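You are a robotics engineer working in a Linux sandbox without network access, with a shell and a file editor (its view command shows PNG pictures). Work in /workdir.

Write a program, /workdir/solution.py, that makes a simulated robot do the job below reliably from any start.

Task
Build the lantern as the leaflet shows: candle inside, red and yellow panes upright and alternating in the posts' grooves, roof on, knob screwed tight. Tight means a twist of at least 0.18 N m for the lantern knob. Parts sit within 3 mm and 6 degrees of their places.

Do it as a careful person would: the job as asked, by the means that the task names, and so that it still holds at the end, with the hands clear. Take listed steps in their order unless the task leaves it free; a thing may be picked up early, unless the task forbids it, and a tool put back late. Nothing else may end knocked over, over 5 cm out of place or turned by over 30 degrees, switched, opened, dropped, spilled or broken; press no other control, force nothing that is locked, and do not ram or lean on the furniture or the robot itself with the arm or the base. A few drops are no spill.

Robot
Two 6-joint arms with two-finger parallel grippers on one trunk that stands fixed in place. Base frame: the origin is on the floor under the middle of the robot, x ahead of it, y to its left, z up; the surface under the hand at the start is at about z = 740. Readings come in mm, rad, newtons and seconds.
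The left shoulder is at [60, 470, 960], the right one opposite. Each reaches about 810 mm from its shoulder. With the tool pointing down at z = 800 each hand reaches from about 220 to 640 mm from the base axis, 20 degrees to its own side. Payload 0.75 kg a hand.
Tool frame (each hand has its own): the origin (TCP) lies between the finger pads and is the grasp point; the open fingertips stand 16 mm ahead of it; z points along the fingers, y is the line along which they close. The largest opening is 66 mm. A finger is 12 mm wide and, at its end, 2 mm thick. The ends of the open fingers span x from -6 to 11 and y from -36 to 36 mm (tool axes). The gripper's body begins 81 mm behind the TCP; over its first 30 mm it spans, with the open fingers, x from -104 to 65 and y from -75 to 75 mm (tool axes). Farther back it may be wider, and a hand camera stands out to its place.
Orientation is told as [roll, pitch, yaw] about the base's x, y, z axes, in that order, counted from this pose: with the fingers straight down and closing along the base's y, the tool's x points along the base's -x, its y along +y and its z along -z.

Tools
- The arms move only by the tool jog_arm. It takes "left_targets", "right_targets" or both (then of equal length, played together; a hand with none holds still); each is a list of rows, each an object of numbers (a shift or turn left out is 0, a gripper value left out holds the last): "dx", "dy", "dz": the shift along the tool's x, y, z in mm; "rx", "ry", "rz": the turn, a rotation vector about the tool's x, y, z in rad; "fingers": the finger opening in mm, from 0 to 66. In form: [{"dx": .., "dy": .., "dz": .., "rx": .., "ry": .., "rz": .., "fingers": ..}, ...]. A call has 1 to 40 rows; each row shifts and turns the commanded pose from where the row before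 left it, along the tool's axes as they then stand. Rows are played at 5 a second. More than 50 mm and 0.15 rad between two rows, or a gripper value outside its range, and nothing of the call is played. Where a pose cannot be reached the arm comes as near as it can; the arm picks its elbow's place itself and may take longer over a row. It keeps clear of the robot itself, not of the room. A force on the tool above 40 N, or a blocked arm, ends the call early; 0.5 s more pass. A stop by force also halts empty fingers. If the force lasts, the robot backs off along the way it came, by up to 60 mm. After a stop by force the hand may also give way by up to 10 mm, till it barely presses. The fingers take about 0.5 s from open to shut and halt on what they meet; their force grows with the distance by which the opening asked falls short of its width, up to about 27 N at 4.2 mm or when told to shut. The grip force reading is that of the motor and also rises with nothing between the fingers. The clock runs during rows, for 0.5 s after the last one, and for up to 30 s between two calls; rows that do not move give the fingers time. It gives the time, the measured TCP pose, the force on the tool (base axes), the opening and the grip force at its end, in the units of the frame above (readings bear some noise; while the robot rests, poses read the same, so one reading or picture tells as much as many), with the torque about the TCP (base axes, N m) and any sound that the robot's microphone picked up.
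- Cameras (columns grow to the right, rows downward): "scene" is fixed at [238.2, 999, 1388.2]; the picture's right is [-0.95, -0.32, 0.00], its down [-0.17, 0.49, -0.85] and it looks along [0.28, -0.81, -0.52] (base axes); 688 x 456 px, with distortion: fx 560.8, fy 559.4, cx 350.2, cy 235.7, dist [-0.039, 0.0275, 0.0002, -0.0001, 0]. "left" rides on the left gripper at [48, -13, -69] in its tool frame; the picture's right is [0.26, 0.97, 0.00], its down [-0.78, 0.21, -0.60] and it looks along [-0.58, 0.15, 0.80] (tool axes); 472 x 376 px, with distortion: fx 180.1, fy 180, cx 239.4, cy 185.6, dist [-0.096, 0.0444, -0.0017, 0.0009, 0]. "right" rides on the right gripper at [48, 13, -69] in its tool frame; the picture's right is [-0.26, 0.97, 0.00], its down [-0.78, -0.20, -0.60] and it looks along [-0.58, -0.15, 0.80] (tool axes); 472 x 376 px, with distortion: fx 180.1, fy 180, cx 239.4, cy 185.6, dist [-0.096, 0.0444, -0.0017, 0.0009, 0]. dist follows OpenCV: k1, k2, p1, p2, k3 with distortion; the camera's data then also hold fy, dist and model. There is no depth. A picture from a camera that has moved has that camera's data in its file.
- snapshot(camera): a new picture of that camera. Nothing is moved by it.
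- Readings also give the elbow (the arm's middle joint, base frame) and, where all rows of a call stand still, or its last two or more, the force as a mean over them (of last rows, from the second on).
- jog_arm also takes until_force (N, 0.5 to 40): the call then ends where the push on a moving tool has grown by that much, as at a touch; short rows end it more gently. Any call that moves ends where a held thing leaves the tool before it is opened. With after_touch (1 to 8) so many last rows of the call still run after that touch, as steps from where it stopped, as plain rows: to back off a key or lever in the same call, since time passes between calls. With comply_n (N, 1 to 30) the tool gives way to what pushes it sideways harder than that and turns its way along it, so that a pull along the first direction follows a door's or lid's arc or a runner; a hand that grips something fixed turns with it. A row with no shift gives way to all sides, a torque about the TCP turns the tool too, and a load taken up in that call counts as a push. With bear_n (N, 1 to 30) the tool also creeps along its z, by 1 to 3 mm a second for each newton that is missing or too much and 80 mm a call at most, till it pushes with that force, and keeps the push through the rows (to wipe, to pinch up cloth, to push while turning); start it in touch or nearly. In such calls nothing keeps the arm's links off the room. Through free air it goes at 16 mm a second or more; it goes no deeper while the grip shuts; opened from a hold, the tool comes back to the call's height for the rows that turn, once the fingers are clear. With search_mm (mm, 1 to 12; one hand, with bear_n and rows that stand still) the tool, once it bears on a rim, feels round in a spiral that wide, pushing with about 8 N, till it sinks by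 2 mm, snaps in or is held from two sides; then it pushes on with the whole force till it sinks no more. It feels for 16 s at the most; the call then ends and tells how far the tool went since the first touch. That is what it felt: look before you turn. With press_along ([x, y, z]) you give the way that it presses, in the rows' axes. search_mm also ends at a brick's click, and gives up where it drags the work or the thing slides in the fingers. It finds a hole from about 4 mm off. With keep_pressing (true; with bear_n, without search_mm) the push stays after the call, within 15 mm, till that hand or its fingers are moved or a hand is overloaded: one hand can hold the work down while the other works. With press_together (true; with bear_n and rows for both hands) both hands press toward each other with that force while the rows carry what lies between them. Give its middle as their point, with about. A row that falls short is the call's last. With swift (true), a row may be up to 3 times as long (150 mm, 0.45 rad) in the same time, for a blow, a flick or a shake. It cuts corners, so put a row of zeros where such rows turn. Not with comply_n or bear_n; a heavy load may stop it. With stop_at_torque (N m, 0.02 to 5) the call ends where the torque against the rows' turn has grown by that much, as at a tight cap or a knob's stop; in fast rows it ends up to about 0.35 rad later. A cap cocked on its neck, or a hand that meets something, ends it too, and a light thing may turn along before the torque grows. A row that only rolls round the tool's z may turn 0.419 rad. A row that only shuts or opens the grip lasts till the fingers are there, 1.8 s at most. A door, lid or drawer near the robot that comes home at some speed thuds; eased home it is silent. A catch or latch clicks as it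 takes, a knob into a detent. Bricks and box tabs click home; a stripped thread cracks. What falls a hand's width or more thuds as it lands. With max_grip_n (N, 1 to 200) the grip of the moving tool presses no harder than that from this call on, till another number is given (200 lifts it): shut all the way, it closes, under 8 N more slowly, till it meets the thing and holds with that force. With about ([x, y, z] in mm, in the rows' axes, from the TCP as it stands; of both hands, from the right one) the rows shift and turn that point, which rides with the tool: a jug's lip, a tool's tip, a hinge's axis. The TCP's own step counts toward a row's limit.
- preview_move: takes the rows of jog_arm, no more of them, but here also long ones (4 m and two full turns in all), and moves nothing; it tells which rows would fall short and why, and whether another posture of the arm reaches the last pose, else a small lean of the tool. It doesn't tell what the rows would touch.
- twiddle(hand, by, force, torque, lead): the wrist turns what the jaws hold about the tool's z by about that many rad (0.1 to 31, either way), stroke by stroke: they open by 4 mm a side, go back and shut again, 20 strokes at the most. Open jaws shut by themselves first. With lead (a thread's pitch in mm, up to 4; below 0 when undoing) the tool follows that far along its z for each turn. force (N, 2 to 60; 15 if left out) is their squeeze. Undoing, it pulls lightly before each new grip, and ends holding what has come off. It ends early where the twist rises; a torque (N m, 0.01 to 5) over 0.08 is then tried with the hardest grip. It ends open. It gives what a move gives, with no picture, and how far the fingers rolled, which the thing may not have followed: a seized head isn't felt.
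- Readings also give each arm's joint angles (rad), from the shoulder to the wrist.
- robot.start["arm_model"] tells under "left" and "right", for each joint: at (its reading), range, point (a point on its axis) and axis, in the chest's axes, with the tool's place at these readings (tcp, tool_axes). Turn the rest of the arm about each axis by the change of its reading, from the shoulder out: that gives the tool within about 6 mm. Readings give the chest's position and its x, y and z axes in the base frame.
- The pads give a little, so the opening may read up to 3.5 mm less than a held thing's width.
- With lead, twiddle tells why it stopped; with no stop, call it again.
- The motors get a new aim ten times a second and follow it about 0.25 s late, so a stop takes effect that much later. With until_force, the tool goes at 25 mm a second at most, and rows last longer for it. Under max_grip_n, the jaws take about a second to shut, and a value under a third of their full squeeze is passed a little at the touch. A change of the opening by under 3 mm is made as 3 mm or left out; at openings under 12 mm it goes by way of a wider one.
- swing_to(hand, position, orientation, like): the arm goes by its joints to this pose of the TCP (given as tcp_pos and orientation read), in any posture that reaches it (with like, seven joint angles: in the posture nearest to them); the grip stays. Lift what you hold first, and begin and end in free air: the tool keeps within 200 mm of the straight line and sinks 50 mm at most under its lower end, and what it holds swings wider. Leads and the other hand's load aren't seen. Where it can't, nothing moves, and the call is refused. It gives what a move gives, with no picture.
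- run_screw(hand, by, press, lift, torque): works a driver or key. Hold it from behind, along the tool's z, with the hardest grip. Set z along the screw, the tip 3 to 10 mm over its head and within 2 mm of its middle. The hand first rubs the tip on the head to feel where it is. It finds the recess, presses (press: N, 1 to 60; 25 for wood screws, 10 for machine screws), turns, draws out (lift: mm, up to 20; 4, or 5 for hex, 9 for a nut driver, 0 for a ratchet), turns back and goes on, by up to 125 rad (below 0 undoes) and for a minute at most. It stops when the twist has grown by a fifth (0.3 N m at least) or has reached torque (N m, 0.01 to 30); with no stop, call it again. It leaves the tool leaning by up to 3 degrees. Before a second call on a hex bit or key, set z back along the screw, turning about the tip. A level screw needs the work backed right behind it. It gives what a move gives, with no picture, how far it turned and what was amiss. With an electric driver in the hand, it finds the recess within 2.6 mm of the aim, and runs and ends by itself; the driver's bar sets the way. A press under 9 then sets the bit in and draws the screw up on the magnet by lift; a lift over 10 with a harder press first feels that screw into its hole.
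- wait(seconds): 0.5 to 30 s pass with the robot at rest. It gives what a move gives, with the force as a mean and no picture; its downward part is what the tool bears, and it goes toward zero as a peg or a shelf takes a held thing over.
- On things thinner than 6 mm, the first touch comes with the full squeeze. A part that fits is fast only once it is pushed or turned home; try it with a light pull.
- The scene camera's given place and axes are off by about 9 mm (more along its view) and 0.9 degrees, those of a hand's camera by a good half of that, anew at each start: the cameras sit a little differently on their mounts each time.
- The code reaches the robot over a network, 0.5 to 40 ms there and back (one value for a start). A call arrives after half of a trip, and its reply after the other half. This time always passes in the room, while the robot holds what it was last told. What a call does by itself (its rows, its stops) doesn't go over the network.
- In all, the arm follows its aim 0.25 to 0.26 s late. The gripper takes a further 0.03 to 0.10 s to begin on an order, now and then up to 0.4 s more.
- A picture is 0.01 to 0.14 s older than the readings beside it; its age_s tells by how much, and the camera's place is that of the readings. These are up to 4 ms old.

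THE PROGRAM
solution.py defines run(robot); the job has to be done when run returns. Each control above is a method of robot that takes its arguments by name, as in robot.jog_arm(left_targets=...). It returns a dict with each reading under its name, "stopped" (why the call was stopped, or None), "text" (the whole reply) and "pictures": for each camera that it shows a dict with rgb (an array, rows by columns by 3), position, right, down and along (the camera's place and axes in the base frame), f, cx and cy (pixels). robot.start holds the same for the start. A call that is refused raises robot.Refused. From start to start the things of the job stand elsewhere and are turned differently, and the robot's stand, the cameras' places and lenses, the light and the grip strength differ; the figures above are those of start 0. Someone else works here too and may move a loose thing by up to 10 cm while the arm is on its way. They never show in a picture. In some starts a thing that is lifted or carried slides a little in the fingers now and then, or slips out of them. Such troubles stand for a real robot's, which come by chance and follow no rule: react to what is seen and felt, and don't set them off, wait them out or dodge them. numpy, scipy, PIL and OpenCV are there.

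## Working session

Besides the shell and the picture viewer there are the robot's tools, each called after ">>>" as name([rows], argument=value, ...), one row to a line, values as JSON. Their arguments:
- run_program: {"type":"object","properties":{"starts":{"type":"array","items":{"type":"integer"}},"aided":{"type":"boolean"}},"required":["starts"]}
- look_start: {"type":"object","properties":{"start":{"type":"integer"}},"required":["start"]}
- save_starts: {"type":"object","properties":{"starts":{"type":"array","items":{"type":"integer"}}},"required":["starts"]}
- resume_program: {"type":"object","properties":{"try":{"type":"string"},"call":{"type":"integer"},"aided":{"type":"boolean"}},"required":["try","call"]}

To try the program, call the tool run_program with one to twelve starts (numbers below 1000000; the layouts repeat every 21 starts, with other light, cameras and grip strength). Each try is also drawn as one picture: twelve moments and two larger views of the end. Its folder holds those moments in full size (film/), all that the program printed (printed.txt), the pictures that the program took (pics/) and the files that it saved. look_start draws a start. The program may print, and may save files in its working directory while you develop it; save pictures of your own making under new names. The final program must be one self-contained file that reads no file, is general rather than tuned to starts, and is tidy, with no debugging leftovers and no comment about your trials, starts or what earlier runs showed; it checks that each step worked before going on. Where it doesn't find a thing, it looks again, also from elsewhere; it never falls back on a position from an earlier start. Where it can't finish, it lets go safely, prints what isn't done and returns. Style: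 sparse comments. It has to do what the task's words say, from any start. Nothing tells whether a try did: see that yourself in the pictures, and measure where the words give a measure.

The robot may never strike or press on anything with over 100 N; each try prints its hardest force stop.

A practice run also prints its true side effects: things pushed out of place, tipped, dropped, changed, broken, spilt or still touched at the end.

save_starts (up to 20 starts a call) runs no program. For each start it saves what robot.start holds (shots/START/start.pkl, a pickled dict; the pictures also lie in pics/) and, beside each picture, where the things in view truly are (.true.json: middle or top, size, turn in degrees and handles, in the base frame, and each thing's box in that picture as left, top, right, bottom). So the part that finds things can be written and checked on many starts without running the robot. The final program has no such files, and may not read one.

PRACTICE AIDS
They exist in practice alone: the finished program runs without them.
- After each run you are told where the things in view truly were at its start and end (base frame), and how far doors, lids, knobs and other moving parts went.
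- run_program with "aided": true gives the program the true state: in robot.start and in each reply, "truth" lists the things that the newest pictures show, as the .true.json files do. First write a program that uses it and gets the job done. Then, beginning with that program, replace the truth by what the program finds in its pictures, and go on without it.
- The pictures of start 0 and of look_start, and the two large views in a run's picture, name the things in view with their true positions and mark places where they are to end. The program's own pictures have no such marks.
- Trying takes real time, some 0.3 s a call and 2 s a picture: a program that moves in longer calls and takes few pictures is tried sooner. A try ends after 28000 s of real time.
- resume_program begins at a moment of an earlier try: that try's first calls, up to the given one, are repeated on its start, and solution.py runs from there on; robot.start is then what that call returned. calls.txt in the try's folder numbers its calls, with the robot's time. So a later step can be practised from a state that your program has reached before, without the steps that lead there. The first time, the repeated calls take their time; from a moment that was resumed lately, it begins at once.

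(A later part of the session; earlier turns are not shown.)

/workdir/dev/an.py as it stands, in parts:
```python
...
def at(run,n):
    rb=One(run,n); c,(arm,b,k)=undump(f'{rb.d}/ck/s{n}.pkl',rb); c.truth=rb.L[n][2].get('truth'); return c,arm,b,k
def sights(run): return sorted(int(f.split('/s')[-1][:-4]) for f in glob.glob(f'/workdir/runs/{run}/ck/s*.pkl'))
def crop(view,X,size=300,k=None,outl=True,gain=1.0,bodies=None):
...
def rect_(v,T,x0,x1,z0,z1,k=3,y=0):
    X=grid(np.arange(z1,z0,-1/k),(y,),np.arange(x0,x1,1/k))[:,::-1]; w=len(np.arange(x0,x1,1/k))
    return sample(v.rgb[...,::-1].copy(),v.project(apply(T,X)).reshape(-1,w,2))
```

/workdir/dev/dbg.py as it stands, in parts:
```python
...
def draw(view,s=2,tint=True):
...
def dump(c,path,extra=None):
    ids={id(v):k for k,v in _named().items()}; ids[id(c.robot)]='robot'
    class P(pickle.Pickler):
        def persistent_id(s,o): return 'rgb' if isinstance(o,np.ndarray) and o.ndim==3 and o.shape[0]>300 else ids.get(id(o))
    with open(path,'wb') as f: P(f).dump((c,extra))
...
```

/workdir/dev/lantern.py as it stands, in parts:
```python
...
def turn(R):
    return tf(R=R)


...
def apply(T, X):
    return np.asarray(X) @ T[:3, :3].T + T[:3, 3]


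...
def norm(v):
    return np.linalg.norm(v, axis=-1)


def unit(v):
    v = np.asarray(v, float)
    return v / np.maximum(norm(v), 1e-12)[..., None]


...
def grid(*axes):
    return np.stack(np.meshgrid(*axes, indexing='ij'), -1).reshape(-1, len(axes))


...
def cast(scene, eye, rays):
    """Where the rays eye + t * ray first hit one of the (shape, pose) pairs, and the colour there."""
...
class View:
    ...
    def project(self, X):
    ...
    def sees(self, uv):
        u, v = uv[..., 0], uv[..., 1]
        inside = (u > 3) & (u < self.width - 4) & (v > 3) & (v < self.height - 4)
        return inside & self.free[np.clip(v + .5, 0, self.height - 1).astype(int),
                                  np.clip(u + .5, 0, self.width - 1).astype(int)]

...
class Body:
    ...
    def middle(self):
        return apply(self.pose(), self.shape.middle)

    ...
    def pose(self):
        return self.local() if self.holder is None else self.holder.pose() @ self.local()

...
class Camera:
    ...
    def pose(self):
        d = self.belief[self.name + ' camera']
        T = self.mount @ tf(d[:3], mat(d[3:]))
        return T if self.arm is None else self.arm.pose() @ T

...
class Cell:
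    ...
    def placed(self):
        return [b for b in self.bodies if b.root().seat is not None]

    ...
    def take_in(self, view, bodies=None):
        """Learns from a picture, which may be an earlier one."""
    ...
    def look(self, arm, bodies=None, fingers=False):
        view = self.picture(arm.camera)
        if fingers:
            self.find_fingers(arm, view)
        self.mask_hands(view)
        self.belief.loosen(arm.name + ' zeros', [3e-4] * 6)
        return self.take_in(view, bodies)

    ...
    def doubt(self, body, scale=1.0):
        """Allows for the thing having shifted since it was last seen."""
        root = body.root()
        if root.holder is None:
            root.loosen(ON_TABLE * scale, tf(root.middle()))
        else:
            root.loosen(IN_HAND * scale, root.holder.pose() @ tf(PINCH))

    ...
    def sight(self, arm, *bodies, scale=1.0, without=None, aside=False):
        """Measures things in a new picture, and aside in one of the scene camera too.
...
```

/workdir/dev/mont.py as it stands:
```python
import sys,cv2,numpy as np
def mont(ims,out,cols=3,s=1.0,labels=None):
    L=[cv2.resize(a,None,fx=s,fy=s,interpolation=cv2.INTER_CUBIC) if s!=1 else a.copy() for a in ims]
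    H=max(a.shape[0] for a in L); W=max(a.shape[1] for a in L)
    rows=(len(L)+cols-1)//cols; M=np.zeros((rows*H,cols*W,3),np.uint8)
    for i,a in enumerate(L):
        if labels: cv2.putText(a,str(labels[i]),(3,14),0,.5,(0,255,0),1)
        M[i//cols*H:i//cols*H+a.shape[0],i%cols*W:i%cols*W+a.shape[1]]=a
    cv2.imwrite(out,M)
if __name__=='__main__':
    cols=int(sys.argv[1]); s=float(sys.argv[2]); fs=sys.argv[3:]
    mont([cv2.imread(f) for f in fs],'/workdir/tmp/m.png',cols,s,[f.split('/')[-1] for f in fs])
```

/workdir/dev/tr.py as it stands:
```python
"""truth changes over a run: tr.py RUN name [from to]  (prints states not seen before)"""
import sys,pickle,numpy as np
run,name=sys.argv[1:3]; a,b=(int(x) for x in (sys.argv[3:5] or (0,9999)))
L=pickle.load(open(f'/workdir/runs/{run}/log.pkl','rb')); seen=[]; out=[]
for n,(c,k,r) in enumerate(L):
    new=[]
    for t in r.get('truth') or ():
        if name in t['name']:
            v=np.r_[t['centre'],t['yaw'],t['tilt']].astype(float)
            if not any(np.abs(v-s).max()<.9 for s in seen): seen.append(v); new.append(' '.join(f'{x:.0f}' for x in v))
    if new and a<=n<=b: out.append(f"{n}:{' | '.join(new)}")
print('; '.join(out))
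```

>>> run_program(starts=[12,13,14,15,16,17], aided=true)

```text
start 12: the program ran to its end; ended at 1306 s after 629 calls; force stops 1, the hardest at 40 N; side effects: none; picture: runs/028_start12/film.png
truly, at the start (base frame, mm): lantern base middle [635.0, 112.0, 840.0], turned -86.0 degrees; battery candle middle [690.0, -76.0, 775.0], turned 12.0 degrees; lantern post middle [411.0, 453.0, 811.0], turned -163.0 degrees; lantern post middle [427.0, 400.0, 811.0], turned -163.0 degrees; lantern post middle [443.0, 347.0, 811.0], turned -163.0 degrees; lantern post middle [459.0, 467.0, 811.0], turned -163.0 degrees; lantern post middle [475.0, 414.0, 811.0], turned -163.0 degrees; lantern post middle [491.0, 361.0, 811.0], turned -163.0 degrees; yellow lantern pane middle [426.0, -91.0, 802.0], turned -85.0 degrees; red lantern pane middle [433.0, -184.0, 802.0], turned -85.0 degrees; yellow lantern pane middle [441.0, -277.0, 802.0], turned -85.0 degrees; red lantern pane middle [490.0, -86.0, 802.0], turned -85.0 degrees; yellow lantern pane middle [497.0, -179.0, 802.0], turned -85.0 degrees; red lantern pane middle [504.0, -272.0, 802.0], turned -85.0 degrees; lantern roof middle [677.0, 486.0, 768.0], turned -17.0 degrees; lantern knob middle [600.0, -83.0, 754.0], turned -108.0 degrees
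truly, at the end (base frame, mm): lantern base middle [462.0, 195.0, 840.0], turned -37.0 degrees; lantern post middle [396.0, 168.0, 817.0], turned -159.0 degrees; lantern post middle [519.0, 152.0, 817.0], turned -37.0 degrees; lantern post middle [405.0, 239.0, 817.0], turned 142.0 degrees; lantern post middle [453.0, 124.0, 817.0], turned -97.0 degrees; yellow lantern pane middle [401.0, 203.0, 824.0], turned -97.0 degrees; red lantern pane middle [424.0, 145.0, 824.0], turned 143.0 degrees; yellow lantern pane middle [486.0, 138.0, 824.0], turned 23.0 degrees; lantern roof middle [462.0, 196.0, 900.0], turned -37.0 degrees; lantern knob middle [462.0, 195.0, 948.0], turned 122.0 degrees; post holder middle [451.0, 407.0, 752.0], turned -73.0 degrees
  TROUBLE 47 the left arm was stopped: stopped in row 8 (left hand): the force on the tool passed its limit at
  TROUBLE 439 the roof is not where it was @mount_roof/fit/fetch/move/moved
END n=629 t=1306.3 cpu=190

start 13: the program ran to its end; ended at 1047 s after 548 calls; force stops 0; side effects: none; picture: runs/028_start13/film.png
truly, at the start (base frame, mm): lantern base middle [524.0, 31.0, 840.0], turned 178.0 degrees; battery candle middle [648.0, -121.0, 775.0], turned 68.0 degrees; lantern post middle [352.0, 303.0, 811.0], turned -165.0 degrees; lantern post middle [367.0, 250.0, 811.0], turned -165.0 degrees; lantern post middle [381.0, 197.0, 811.0], turned -165.0 degrees; lantern post middle [400.0, 317.0, 811.0], turned -165.0 degrees; lantern post middle [415.0, 263.0, 811.0], turned -165.0 degrees; lantern post middle [429.0, 210.0, 811.0], turned -165.0 degrees; yellow lantern pane middle [366.0, -179.0, 802.0], turned -64.0 degrees; red lantern pane middle [407.0, -263.0,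 802.0], turned -64.0 degrees; yellow lantern pane middle [447.0, -347.0, 802.0], turned -64.0 degrees; red lantern pane middle [424.0, -152.0, 802.0], turned -64.0 degrees; yellow lantern pane middle [464.0, -236.0, 802.0], turned -64.0 degrees; red lantern pane middle [505.0, -319.0, 802.0], turned -64.0 degrees; lantern roof middle [606.0, 289.0, 768.0], turned 180.0 degrees; lantern knob middle [625.0, -295.0, 754.0], turned -94.0 degrees
truly, at the end (base frame, mm): lantern base middle [399.0, 62.0, 840.0], turned 131.0 degrees; lantern post middle [328.0, 48.0, 817.0], turned -168.0 degrees; lantern roof middle [399.0, 62.0, 900.0], turned 130.0 degrees; lantern knob middle [399.0, 62.0, 948.0], turned 174.0 degrees; post holder middle [391.0, 257.0, 752.0], turned -75.0 degrees; pane holder middle [438.0, -248.0, 751.0], turned -64.0 degrees
  TROUBLE 53 the pane rack is not where it was @watch
END n=548 t=1046.6 cpu=120

start 14: the program crashed; ended at 476 s after 228 calls; force stops 0; side effects: none; picture: runs/028_start14/film.png
truly, at the start (base frame, mm): lantern base middle [633.0, 238.0, 840.0], turned -119.0 degrees; battery candle middle [435.0, 282.0, 775.0], turned -15.0 degrees; lantern post middle [390.0, 462.0, 811.0], turned -177.0 degrees; lantern post middle [393.0, 407.0, 811.0], turned -177.0 degrees; lantern post middle [396.0, 352.0, 811.0], turned -177.0 degrees; lantern post middle [440.0, 465.0, 811.0], turned -177.0 degrees; lantern post middle [443.0, 410.0, 811.0], turned -177.0 degrees; lantern post middle [446.0, 355.0, 811.0], turned -177.0 degrees; yellow lantern pane middle [382.0, 28.0, 802.0], turned -93.0 degrees; red lantern pane middle [377.0, -65.0, 802.0], turned -93.0 degrees; yellow lantern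 pane middle [372.0, -158.0, 802.0], turned -93.0 degrees; red lantern pane middle [446.0, 25.0, 802.0], turned -93.0 degrees; yellow lantern pane middle [441.0, -68.0, 802.0], turned -93.0 degrees; red lantern pane middle [436.0, -161.0, 802.0], turned -93.0 degrees; lantern roof middle [640.0, 579.0, 768.0], turned 90.0 degrees; lantern knob middle [607.0, -119.0, 754.0], turned 20.0 degrees
truly, at the end (base frame, mm): lantern base middle [416.0, 624.0, 840.0], turned -150.0 degrees; battery candle middle [417.0, 624.0, 805.0], turned -139.0 degrees; lantern post middle [354.0, 660.0, 817.0], turned 150.0 degrees; lantern post middle [416.0, 552.0, 817.0], turned -91.0 degrees; lantern post middle [479.0, 660.0, 817.0], turned 30.0 degrees; lantern post middle [416.0, 696.0, 817.0], turned 90.0 degrees; lantern post middle [354.0, 588.0, 817.0], turned -150.0 degrees; lantern post middle [479.0, 588.0, 817.0], turned -30.0 degrees; yellow lantern pane middle [382.0, 28.0, 802.0], turned -93.0 degrees; red lantern pane middle [377.0, -65.0, 802.0], turned -93.0 degrees; yellow lantern pane middle [372.0, -158.0, 802.0], turned -93.0 degrees; red lantern pane middle [446.0, 25.0, 802.0], turned -93.0 degrees; yellow lantern pane middle [441.0, -68.0, 802.0], turned -93.0 degrees; red lantern pane middle [436.0, -161.0, 802.0], turned -93.0 degrees; lantern roof middle [640.0, 579.0, 768.0], turned 90.0 degrees; lantern knob middle [607.0, -119.0, 754.0], turned 20.0 degrees
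  TROUBLE 225 the pane 0 is not where it was @mount_pane/fit/fetch/take/sight/sight
END n=228 t=None cpu=61

Traceback (most recent call last):
  File "solution.py", line 7, in run
    try: LN.run(rec)
         ~~~~~~^^^^^
  File "/workdir/dev/lantern.py", line 2134, in run
    job.build()
    ~~~~~~~~~^^
  File "/workdir/dev/lantern.py", line 2116, in build
    self.recover()
    ~~~~~~~~~~~~^^
  File "/workdir/dev/dbg.py", line 68, in recover
    def recover(c): dump(c,f'{d}/r{rec.n}.pkl'); return rc(c)
                                                        ~~^^^
  File "/workdir/dev/lantern.py", line 2095, in recover
    if body.missing and not (body.holder and self.confirm(body)):
                                             ~~~~~~~~~~~~^^^^^^
  File "/workdir/dev/lantern.py", line 1401, in confirm
    askew += [body.pose()] * body.seen(.75, 30)
             ~~~~~~~~~~~~~~^~~~~~~~~~~~~~~~~~~~
TypeError: can't multiply sequence by non-int of type 'numpy.bool'

start 15: the program ran to its end; ended at 996 s after 518 calls; force stops 0; side effects: none; picture: runs/028_start15/film.png
truly, at the start (base frame, mm): lantern base middle [526.0, 251.0, 840.0], turned 168.0 degrees; battery candle middle [633.0, 12.0, 775.0], turned 110.0 degrees; lantern post middle [373.0, 536.0, 811.0], turned 173.0 degrees; lantern post middle [366.0, 482.0, 811.0], turned 173.0 degrees; lantern post middle [358.0, 427.0, 811.0], turned 173.0 degrees; lantern post middle [422.0, 530.0, 811.0], turned 173.0 degrees; lantern post middle [415.0, 475.0, 811.0], turned 173.0 degrees; lantern post middle [408.0, 421.0, 811.0], turned 173.0 degrees; yellow lantern pane middle [416.0, 25.0, 802.0], turned -71.0 degrees; red lantern pane middle [447.0, -62.0, 802.0], turned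 -71.0 degrees; yellow lantern pane middle [478.0, -150.0, 802.0], turned -71.0 degrees; red lantern pane middle [477.0, 46.0, 802.0], turned -71.0 degrees; yellow lantern pane middle [507.0, -41.0, 802.0], turned -71.0 degrees; red lantern pane middle [538.0, -129.0, 802.0], turned -71.0 degrees; lantern roof middle [579.0, 497.0, 768.0], turned 85.0 degrees; lantern knob middle [384.0, -241.0, 754.0], turned -83.0 degrees
truly, at the end (base frame, mm): lantern base middle [458.0, 264.0, 840.0], turned 150.0 degrees; lantern post middle [521.0, 228.0, 817.0], turned -30.0 degrees; lantern post middle [458.0, 192.0, 817.0], turned -90.0 degrees; lantern post middle [396.0, 300.0, 817.0], turned 150.0 degrees; lantern post middle [396.0, 228.0, 817.0], turned -149.0 degrees; yellow lantern pane middle [427.0, 211.0, 824.0], turned -31.0 degrees; red lantern pane middle [489.0, 210.0, 824.0], turned 29.0 degrees; red lantern pane middle [396.0, 264.0, 824.0], turned 91.0 degrees; lantern roof middle [459.0, 265.0, 900.0], turned 30.0 degrees; lantern knob middle [458.0, 264.0, 948.0], turned -127.0 degrees; post holder middle [390.0, 478.0, 752.0], turned -97.0 degrees; red red date dish middle [471.0, -786.0, 762.0], turned 2.0 degrees
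END n=518 t=995.9 cpu=109

start 16: the program ran to its end; ended at 1331 s after 592 calls; force stops 0; side effects: none; picture: runs/028_start16/film.png
truly, at the start (base frame, mm): lantern base middle [604.0, 153.0, 840.0], turned 168.0 degrees; battery candle middle [402.0, 84.0, 775.0], turned -174.0 degrees; lantern post middle [427.0, 510.0, 811.0], turned 166.0 degrees; lantern post middle [414.0, 456.0, 811.0], turned 166.0 degrees; lantern post middle [401.0, 403.0, 811.0], turned 166.0 degrees; lantern post middle [475.0, 498.0, 811.0], turned 166.0 degrees; lantern post middle [462.0, 445.0, 811.0], turned 166.0 degrees; lantern post middle [449.0, 391.0, 811.0], turned 166.0 degrees; yellow lantern pane middle [543.0, -83.0, 802.0], turned -110.0 degrees; red lantern pane middle [511.0, -170.0, 802.0], turned -110.0 degrees; yellow lantern pane middle [478.0, -257.0, 802.0], turned -110.0 degrees; red lantern pane middle [603.0, -105.0, 802.0], turned -110.0 degrees; yellow lantern pane middle [571.0, -193.0, 802.0], turned -110.0 degrees; red lantern pane middle [538.0, -280.0, 802.0], turned -110.0 degrees; lantern roof middle [656.0, 406.0, 768.0], turned 179.0 degrees; lantern knob middle [404.0, -125.0, 754.0], turned -131.0 degrees
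truly, at the end (base frame, mm): lantern base middle [456.0, 216.0, 840.0], turned 98.0 degrees; lantern post middle [512.0, 260.0, 817.0], turned 39.0 degrees; lantern post middle [445.0, 287.0, 817.0], turned 99.0 degrees; lantern post middle [389.0, 242.0, 817.0], turned 158.0 degrees; red lantern pane middle [478.0, 274.0, 824.0], turned 158.0 degrees; yellow lantern pane middle [417.0, 265.0, 824.0], turned -141.0 degrees; lantern roof middle [456.0, 216.0, 900.0], turned 158.0 degrees; lantern knob middle [456.0, 216.0, 948.0], turned -130.0 degrees; post holder middle [437.0, 451.0, 752.0], turned -104.0 degrees
  TROUBLE 440 the knob is not where it was @mount_knob/mount/shift/fetch/take/sight/sight
  TROUBLE 448 the knob is not where it was @mount_knob/mount/shift/fetch/take/sight/sight
  TROUBLE 460 the knob is not where it was @mount_knob/mount/shift/fetch/take/sight/sight
END n=592 t=1331.1 cpu=345

start 17: the program ran to its end; ended at 1115 s after 588 calls; force stops 0; side effects: none; picture: runs/028_start17/film.png
truly, at the start (base frame, mm): lantern base middle [515.0, 185.0, 840.0], turned 69.0 degrees; battery candle middle [520.0, -334.0, 775.0], turned -91.0 degrees; lantern post middle [387.0, 488.0, 811.0], turned 174.0 degrees; lantern post middle [381.0, 433.0, 811.0], turned 174.0 degrees; lantern post middle [375.0, 378.0, 811.0], turned 174.0 degrees; lantern post middle [437.0, 482.0, 811.0], turned 174.0 degrees; lantern post middle [431.0, 427.0, 811.0], turned 174.0 degrees; lantern post middle [425.0, 373.0, 811.0], turned 174.0 degrees; yellow lantern pane middle [405.0, -5.0, 802.0], turned -89.0 degrees; red lantern pane middle [406.0, -98.0, 802.0], turned -89.0 degrees; yellow lantern pane middle [408.0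, -191.0, 802.0], turned -89.0 degrees; red lantern pane middle [469.0, -4.0, 802.0], turned -89.0 degrees; yellow lantern pane middle [470.0, -97.0, 802.0], turned -89.0 degrees; red lantern pane middle [472.0, -190.0, 802.0], turned -89.0 degrees; lantern roof middle [622.0, 470.0, 768.0], turned -100.0 degrees; lantern knob middle [562.0, -105.0, 754.0], turned 87.0 degrees
truly, at the end (base frame, mm): lantern base middle [432.0, 209.0, 840.0], turned 99.0 degrees; lantern post middle [366.0, 235.0, 817.0], turned 161.0 degrees; lantern post middle [422.0, 280.0, 817.0], turned 99.0 degrees; yellow lantern pane middle [455.0, 267.0, 824.0], turned 159.0 degrees; red lantern pane middle [394.0, 257.0, 824.0], turned -142.0 degrees; lantern roof middle [433.0, 209.0, 900.0], turned -142.0 degrees; lantern knob middle [432.0, 209.0, 948.0], turned -125.0 degrees; post holder middle [406.0, 430.0, 752.0], turned -97.0 degrees
END n=588 t=1114.8 cpu=117
```

```bash
cd /workdir; grep -A5 -B3 "TROUBLE 439" runs/028_start12/out.txt | cut -c1-130; python3 dev/tr.py 028_start12 roof 430 470; grep -B4 "TROUBLE 225" runs/028_start14/out.txt | cut -c1-130; grep -B3 -A2 "TROUBLE 4[46]" runs/028_start16/out.txt | grep -v watch| cut -c1-110 | head -22; python3 dev/tr.py 028_start16 knob 0 500; for s in 12 13 15 16 17; do grep -h -A0 "torques" runs/028_start$s/out.txt | cut -c1-150; grep "knob h" runs/028_start$s/out.txt | tail -2 | tr '\n' ' '; echo; done
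```

```text
fetch roof 0.4 l15 [458. 194. 872.]
   shut n=438 t=933 err=[-1.2  0.9 -1.3] w=33.1
   STOP 439 jog_arm stopped in row 6 (left hand): the held thing left the tool; the commanded pose is now the measured one
  TROUBLE 439 the roof is not where it was @mount_roof/fit/fetch/move/moved
    spot roof 0.75@[670. 485.] 0.62@[670. 484.] 0.40@[674. 486.]
    spot roof 0.77@[671. 484.] 0.67@[671. 485.] 0.66@[671. 485.]
    watch base:0.97/457 roof:0.99/188 knob:1.00/34 post r:1.00/71 pane r:1.00/176 []
STEP mount_roof call 446
fetch roof 0.5 l15 [458. 194. 872.]
439:675 487 768 -17 0; 454:672 487 785 -17 0; 455:458 196 978 -38 0; 458:460 198 965 -37 1; 461:461 197 965 -37 0; 462:461 197 956 -37 0; 463:461 197 949 -37 0; 464:461 196 900 -37 0
STEP mount_pane call 220
fetch pane 0 0.6 l0 [449. 572. 769.]
    sight ['pane 0'] 1.0 [0.7]
    sight ['pane 0'] 5 [0.68]
  TROUBLE 225 the pane 0 is not where it was @mount_pane/fit/fetch/take/sight/sight
fetch knob 2.4 r-38 [ 413. -172.  754.]
    sight ['knob'] 1.0 [0.54]
    sight ['knob'] 5 [0.55]
  TROUBLE 440 the knob is not where it was @mount_knob/mount/shift/fetch/take/sight/sight
    spot knob 0.72@[ 409. -117.] 0.62@[ 416. -110.] 0.51@[ 417. -111.]
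    spot knob 0.74@[ 409. -117.] 0.59@[ 416. -110.] 0.51@[ 417. -111.]
--
fetch knob 3.4 r45 [ 413. -112.  754.]
    sight ['knob'] 1.0 [0.33]
    sight ['knob'] 5 [0.42]
  TROUBLE 448 the knob is not where it was @mount_knob/mount/shift/fetch/take/sight/sight
    spot knob 0.59@[ 392. -120.] 0.54@[ 417. -112.] 0.44@[ 416. -109.]
    spot knob 0.60@[ 409. -118.] 0.52@[ 416. -111.] 0.42@[ 413. -107.]
--
    sight ['knob'] 5 [0.58]
    sight ['knob'] 1.0 [0.51]
    sight ['knob'] 5 [0.5]
  TROUBLE 460 the knob is not where it was @mount_knob/mount/shift/fetch/take/sight/sight
    spot knob 0.72@[ 410. -116.] 0.65@[ 417. -111.] 0.62@[ 416. -110.]
    spot knob 0.77@[ 416. -110.] 0.61@[ 417. -110.] 0.60@[ 418. -111.]
0:404 -125 754 -131 90; 474:404 -125 755 137 90; 475:403 -126 776 75 90; 476:402 -90 1039 -109 53; 478:403 -91 1039 -109 52; 484:403 -91 1040 -109 53; 485:403 -92 1040 -109 53; 487:453 216 979 -111 2; 489:456 216 961 -111 1; 490:455 216 954 -111 0
   torques [0.31 0.36 0.35 0.41 0.4  0.41 0.42 0.35 0.4  0.31 0.21 0.25 0.17 0.22 0.28 0.36 0.43 0.39 0.39 0.37] 31.4
   knob h=2.4 friction=0.1 snug=False t=1264    knob h=1.2 friction=0.06 snug=True t=1273 
   torques [0.26 0.19 0.17 0.18 0.24 0.35 0.42 0.35 0.39 0.32 0.26 0.19 0.18 0.29 0.4  0.38 0.49 0.45 0.43 0.14] 31.8
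   knob h=1.7 friction=0.09 snug=False t=1001    knob h=1.5 friction=0.08 snug=True t=1011 
   torques [0.26 0.26 0.26 0.26 0.25 0.25 0.31 0.32 0.36 0.38 0.37 0.34 0.3  0.29 0.29 0.26 0.23 0.32 0.4  0.41] 23.2
   knob h=1.6 friction=0.14 snug=False t=955    knob h=1.5 friction=0.12 snug=True t=964 
   torques [0.3  0.27 0.12 0.37 0.41 0.39 0.42 0.47 0.5  0.51 0.53 0.51 0.49 0.43 0.38 0.37 0.33 0.29 0.3  0.41] 33.0
   knob h=2.2 friction=0.03 snug=False t=1290    knob h=1.0 friction=0.14 snug=True t=1299 
   torques [0.16 0.06 0.27 0.29 0.4  0.36 0.44 0.47 0.34 0.34 0.31 0.22 0.17 0.23 0.26 0.25 0.3  0.4  0.42 0.34] 32.8
   knob h=1.9 friction=0.04 snug=False t=1073    knob h=0.9 friction=0.05 snug=True t=1084 
```

```bash
cd /workdir/dev; cat > an13.py <<'E'
from an import *
ims=[]
for run,n in (('028_start16',440),('028_start16',448),('028_start16',460),('028_start14',225)):
    c,arm,b,k=at(run,n); V=[]
    ti=c.take_in
    def t(v,*a): V.append(v); return ti(v,*a)
    c.take_in=t
    try: c.sight(arm,*b,**k)
    except Lost as e: print(e)
    print([(x.name,round(x.fit,2),x.points) for x in c.bodies if x.points])
    v=V[-1]; X=apply(b[0].pose(),b[0].shape.corners)
    ims.append(crop(v,X,380) if n>300 else cv2.resize(draw(v,2),(477,380)))
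mont(ims,'/workdir/tmp/m.png',4)
E
python3 an13.py
```

```text
    sight ['knob'] 1.0 [0.54]
    sight ['knob'] 5 [0.55]
the knob is not where it was
[('knob', np.float64(0.54), 92), ('pane rack', np.float64(1.0), 132)]
    sight ['knob'] 1.0 [0.33]
    sight ['knob'] 5 [0.42]
the knob is not where it was
[('knob', np.float64(0.33), 71), ('pane rack', np.float64(1.0), 114)]
    sight ['knob'] 1.0 [0.51]
    sight ['knob'] 5 [0.5]
the knob is not where it was
[('knob', np.float64(0.51), 115)]
    sight ['pane 0'] 1.0 [0.7]
    sight ['pane 0'] 5 [0.68]
the pane 0 is not where it was
[('pane rack', np.float64(1.0), 73), ('pane 0', np.float64(0.12), 82), ('pane 3', np.float64(0.97), 91)]
```

View /workdir/tmp/m.png

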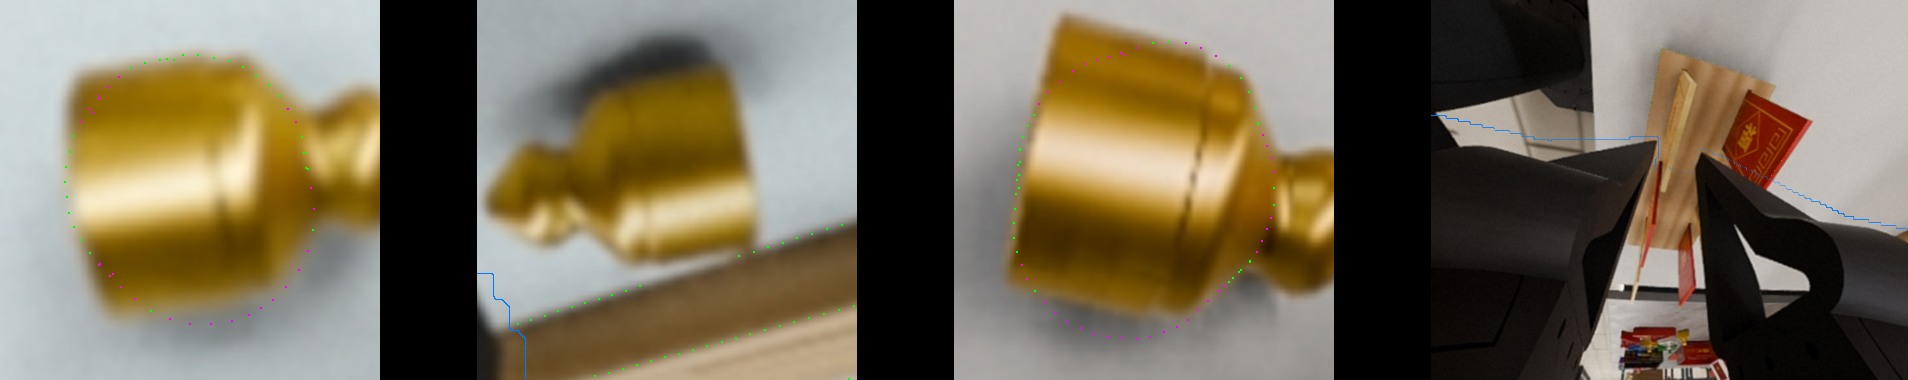

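```bash
cd /workdir/dev; cat > an13.py <<'E'
from an import *
best={RED:[],YELLOW:[]}
for run in ('028_start12','028_start13','028_start15','028_start16','028_start17'):
    C={RED:[],YELLOW:[]}
    for n in sights(run):
        if not 150<n<480: continue
        c,arm,b,k=at(run,n)
        if k.get('aside'): continue
        cam=arm.camera.pose(); e=cam[:3,3]
        for p in c.panes:
            m=p.middle(); w=unit(m-e); s=abs(w@p.pose()[:3,1])*180/norm(m-e)
            if s>.6 and w@cam[:3,2]>.6 and p.holder is not c.base: C[RED if p.shape is PANES[RED] else YELLOW].append((s,n,c.panes.index(p)))
    for col in C:
        got=0
        for s,n,i in sorted(C[col])[::-1][:10]:
            c,arm,b,k=at(run,n); p=c.panes[i]; v=c.look(arm,[]); c.doubt(p); c.take_in(v)
            X=apply(p.pose(),grid((-14,14),(0,),(40,68))); e=v.T[:3,3]
            if v.sees(v.project(X)).all() and (cast([(o.shape,o.pose()) for o in c.placed() if o is not p],e,X-e)[0]>1).all() and p.fit>.6:
                side=np.sign((e-p.middle())@p.pose()[:3,1]); T=p.pose()@turn(rz(np.pi*(side>0)))
                best[col].append((s,rect_(v,T,-20,20,34,74,k=4,y=-1.5))); got+=1
                if got==2: break
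pickle.dump(best,open('/workdir/tmp/prints.pkl','wb'))
L=[sorted(best[col],key=first)[::-1][:7] for col in best]; print([[round(s,2) for s,_ in l] for l in L])
mont([im for l in L for _,im in (l+[(0,l[0][1]*0)]*7)[:7]],'/workdir/tmp/m.png',7)
E
python3 an13.py
```

```text
[[np.float64(0.61)], []]Traceback (most recent call last):
  File "/workdir/dev/an13.py", line 24, in <module>
    mont([im for l in L for _,im in (l+[(0,l[0][1]*0)]*7)[:7]],'/workdir/tmp/m.png',7)
                                           ~^^^
IndexError: list index out of range
```

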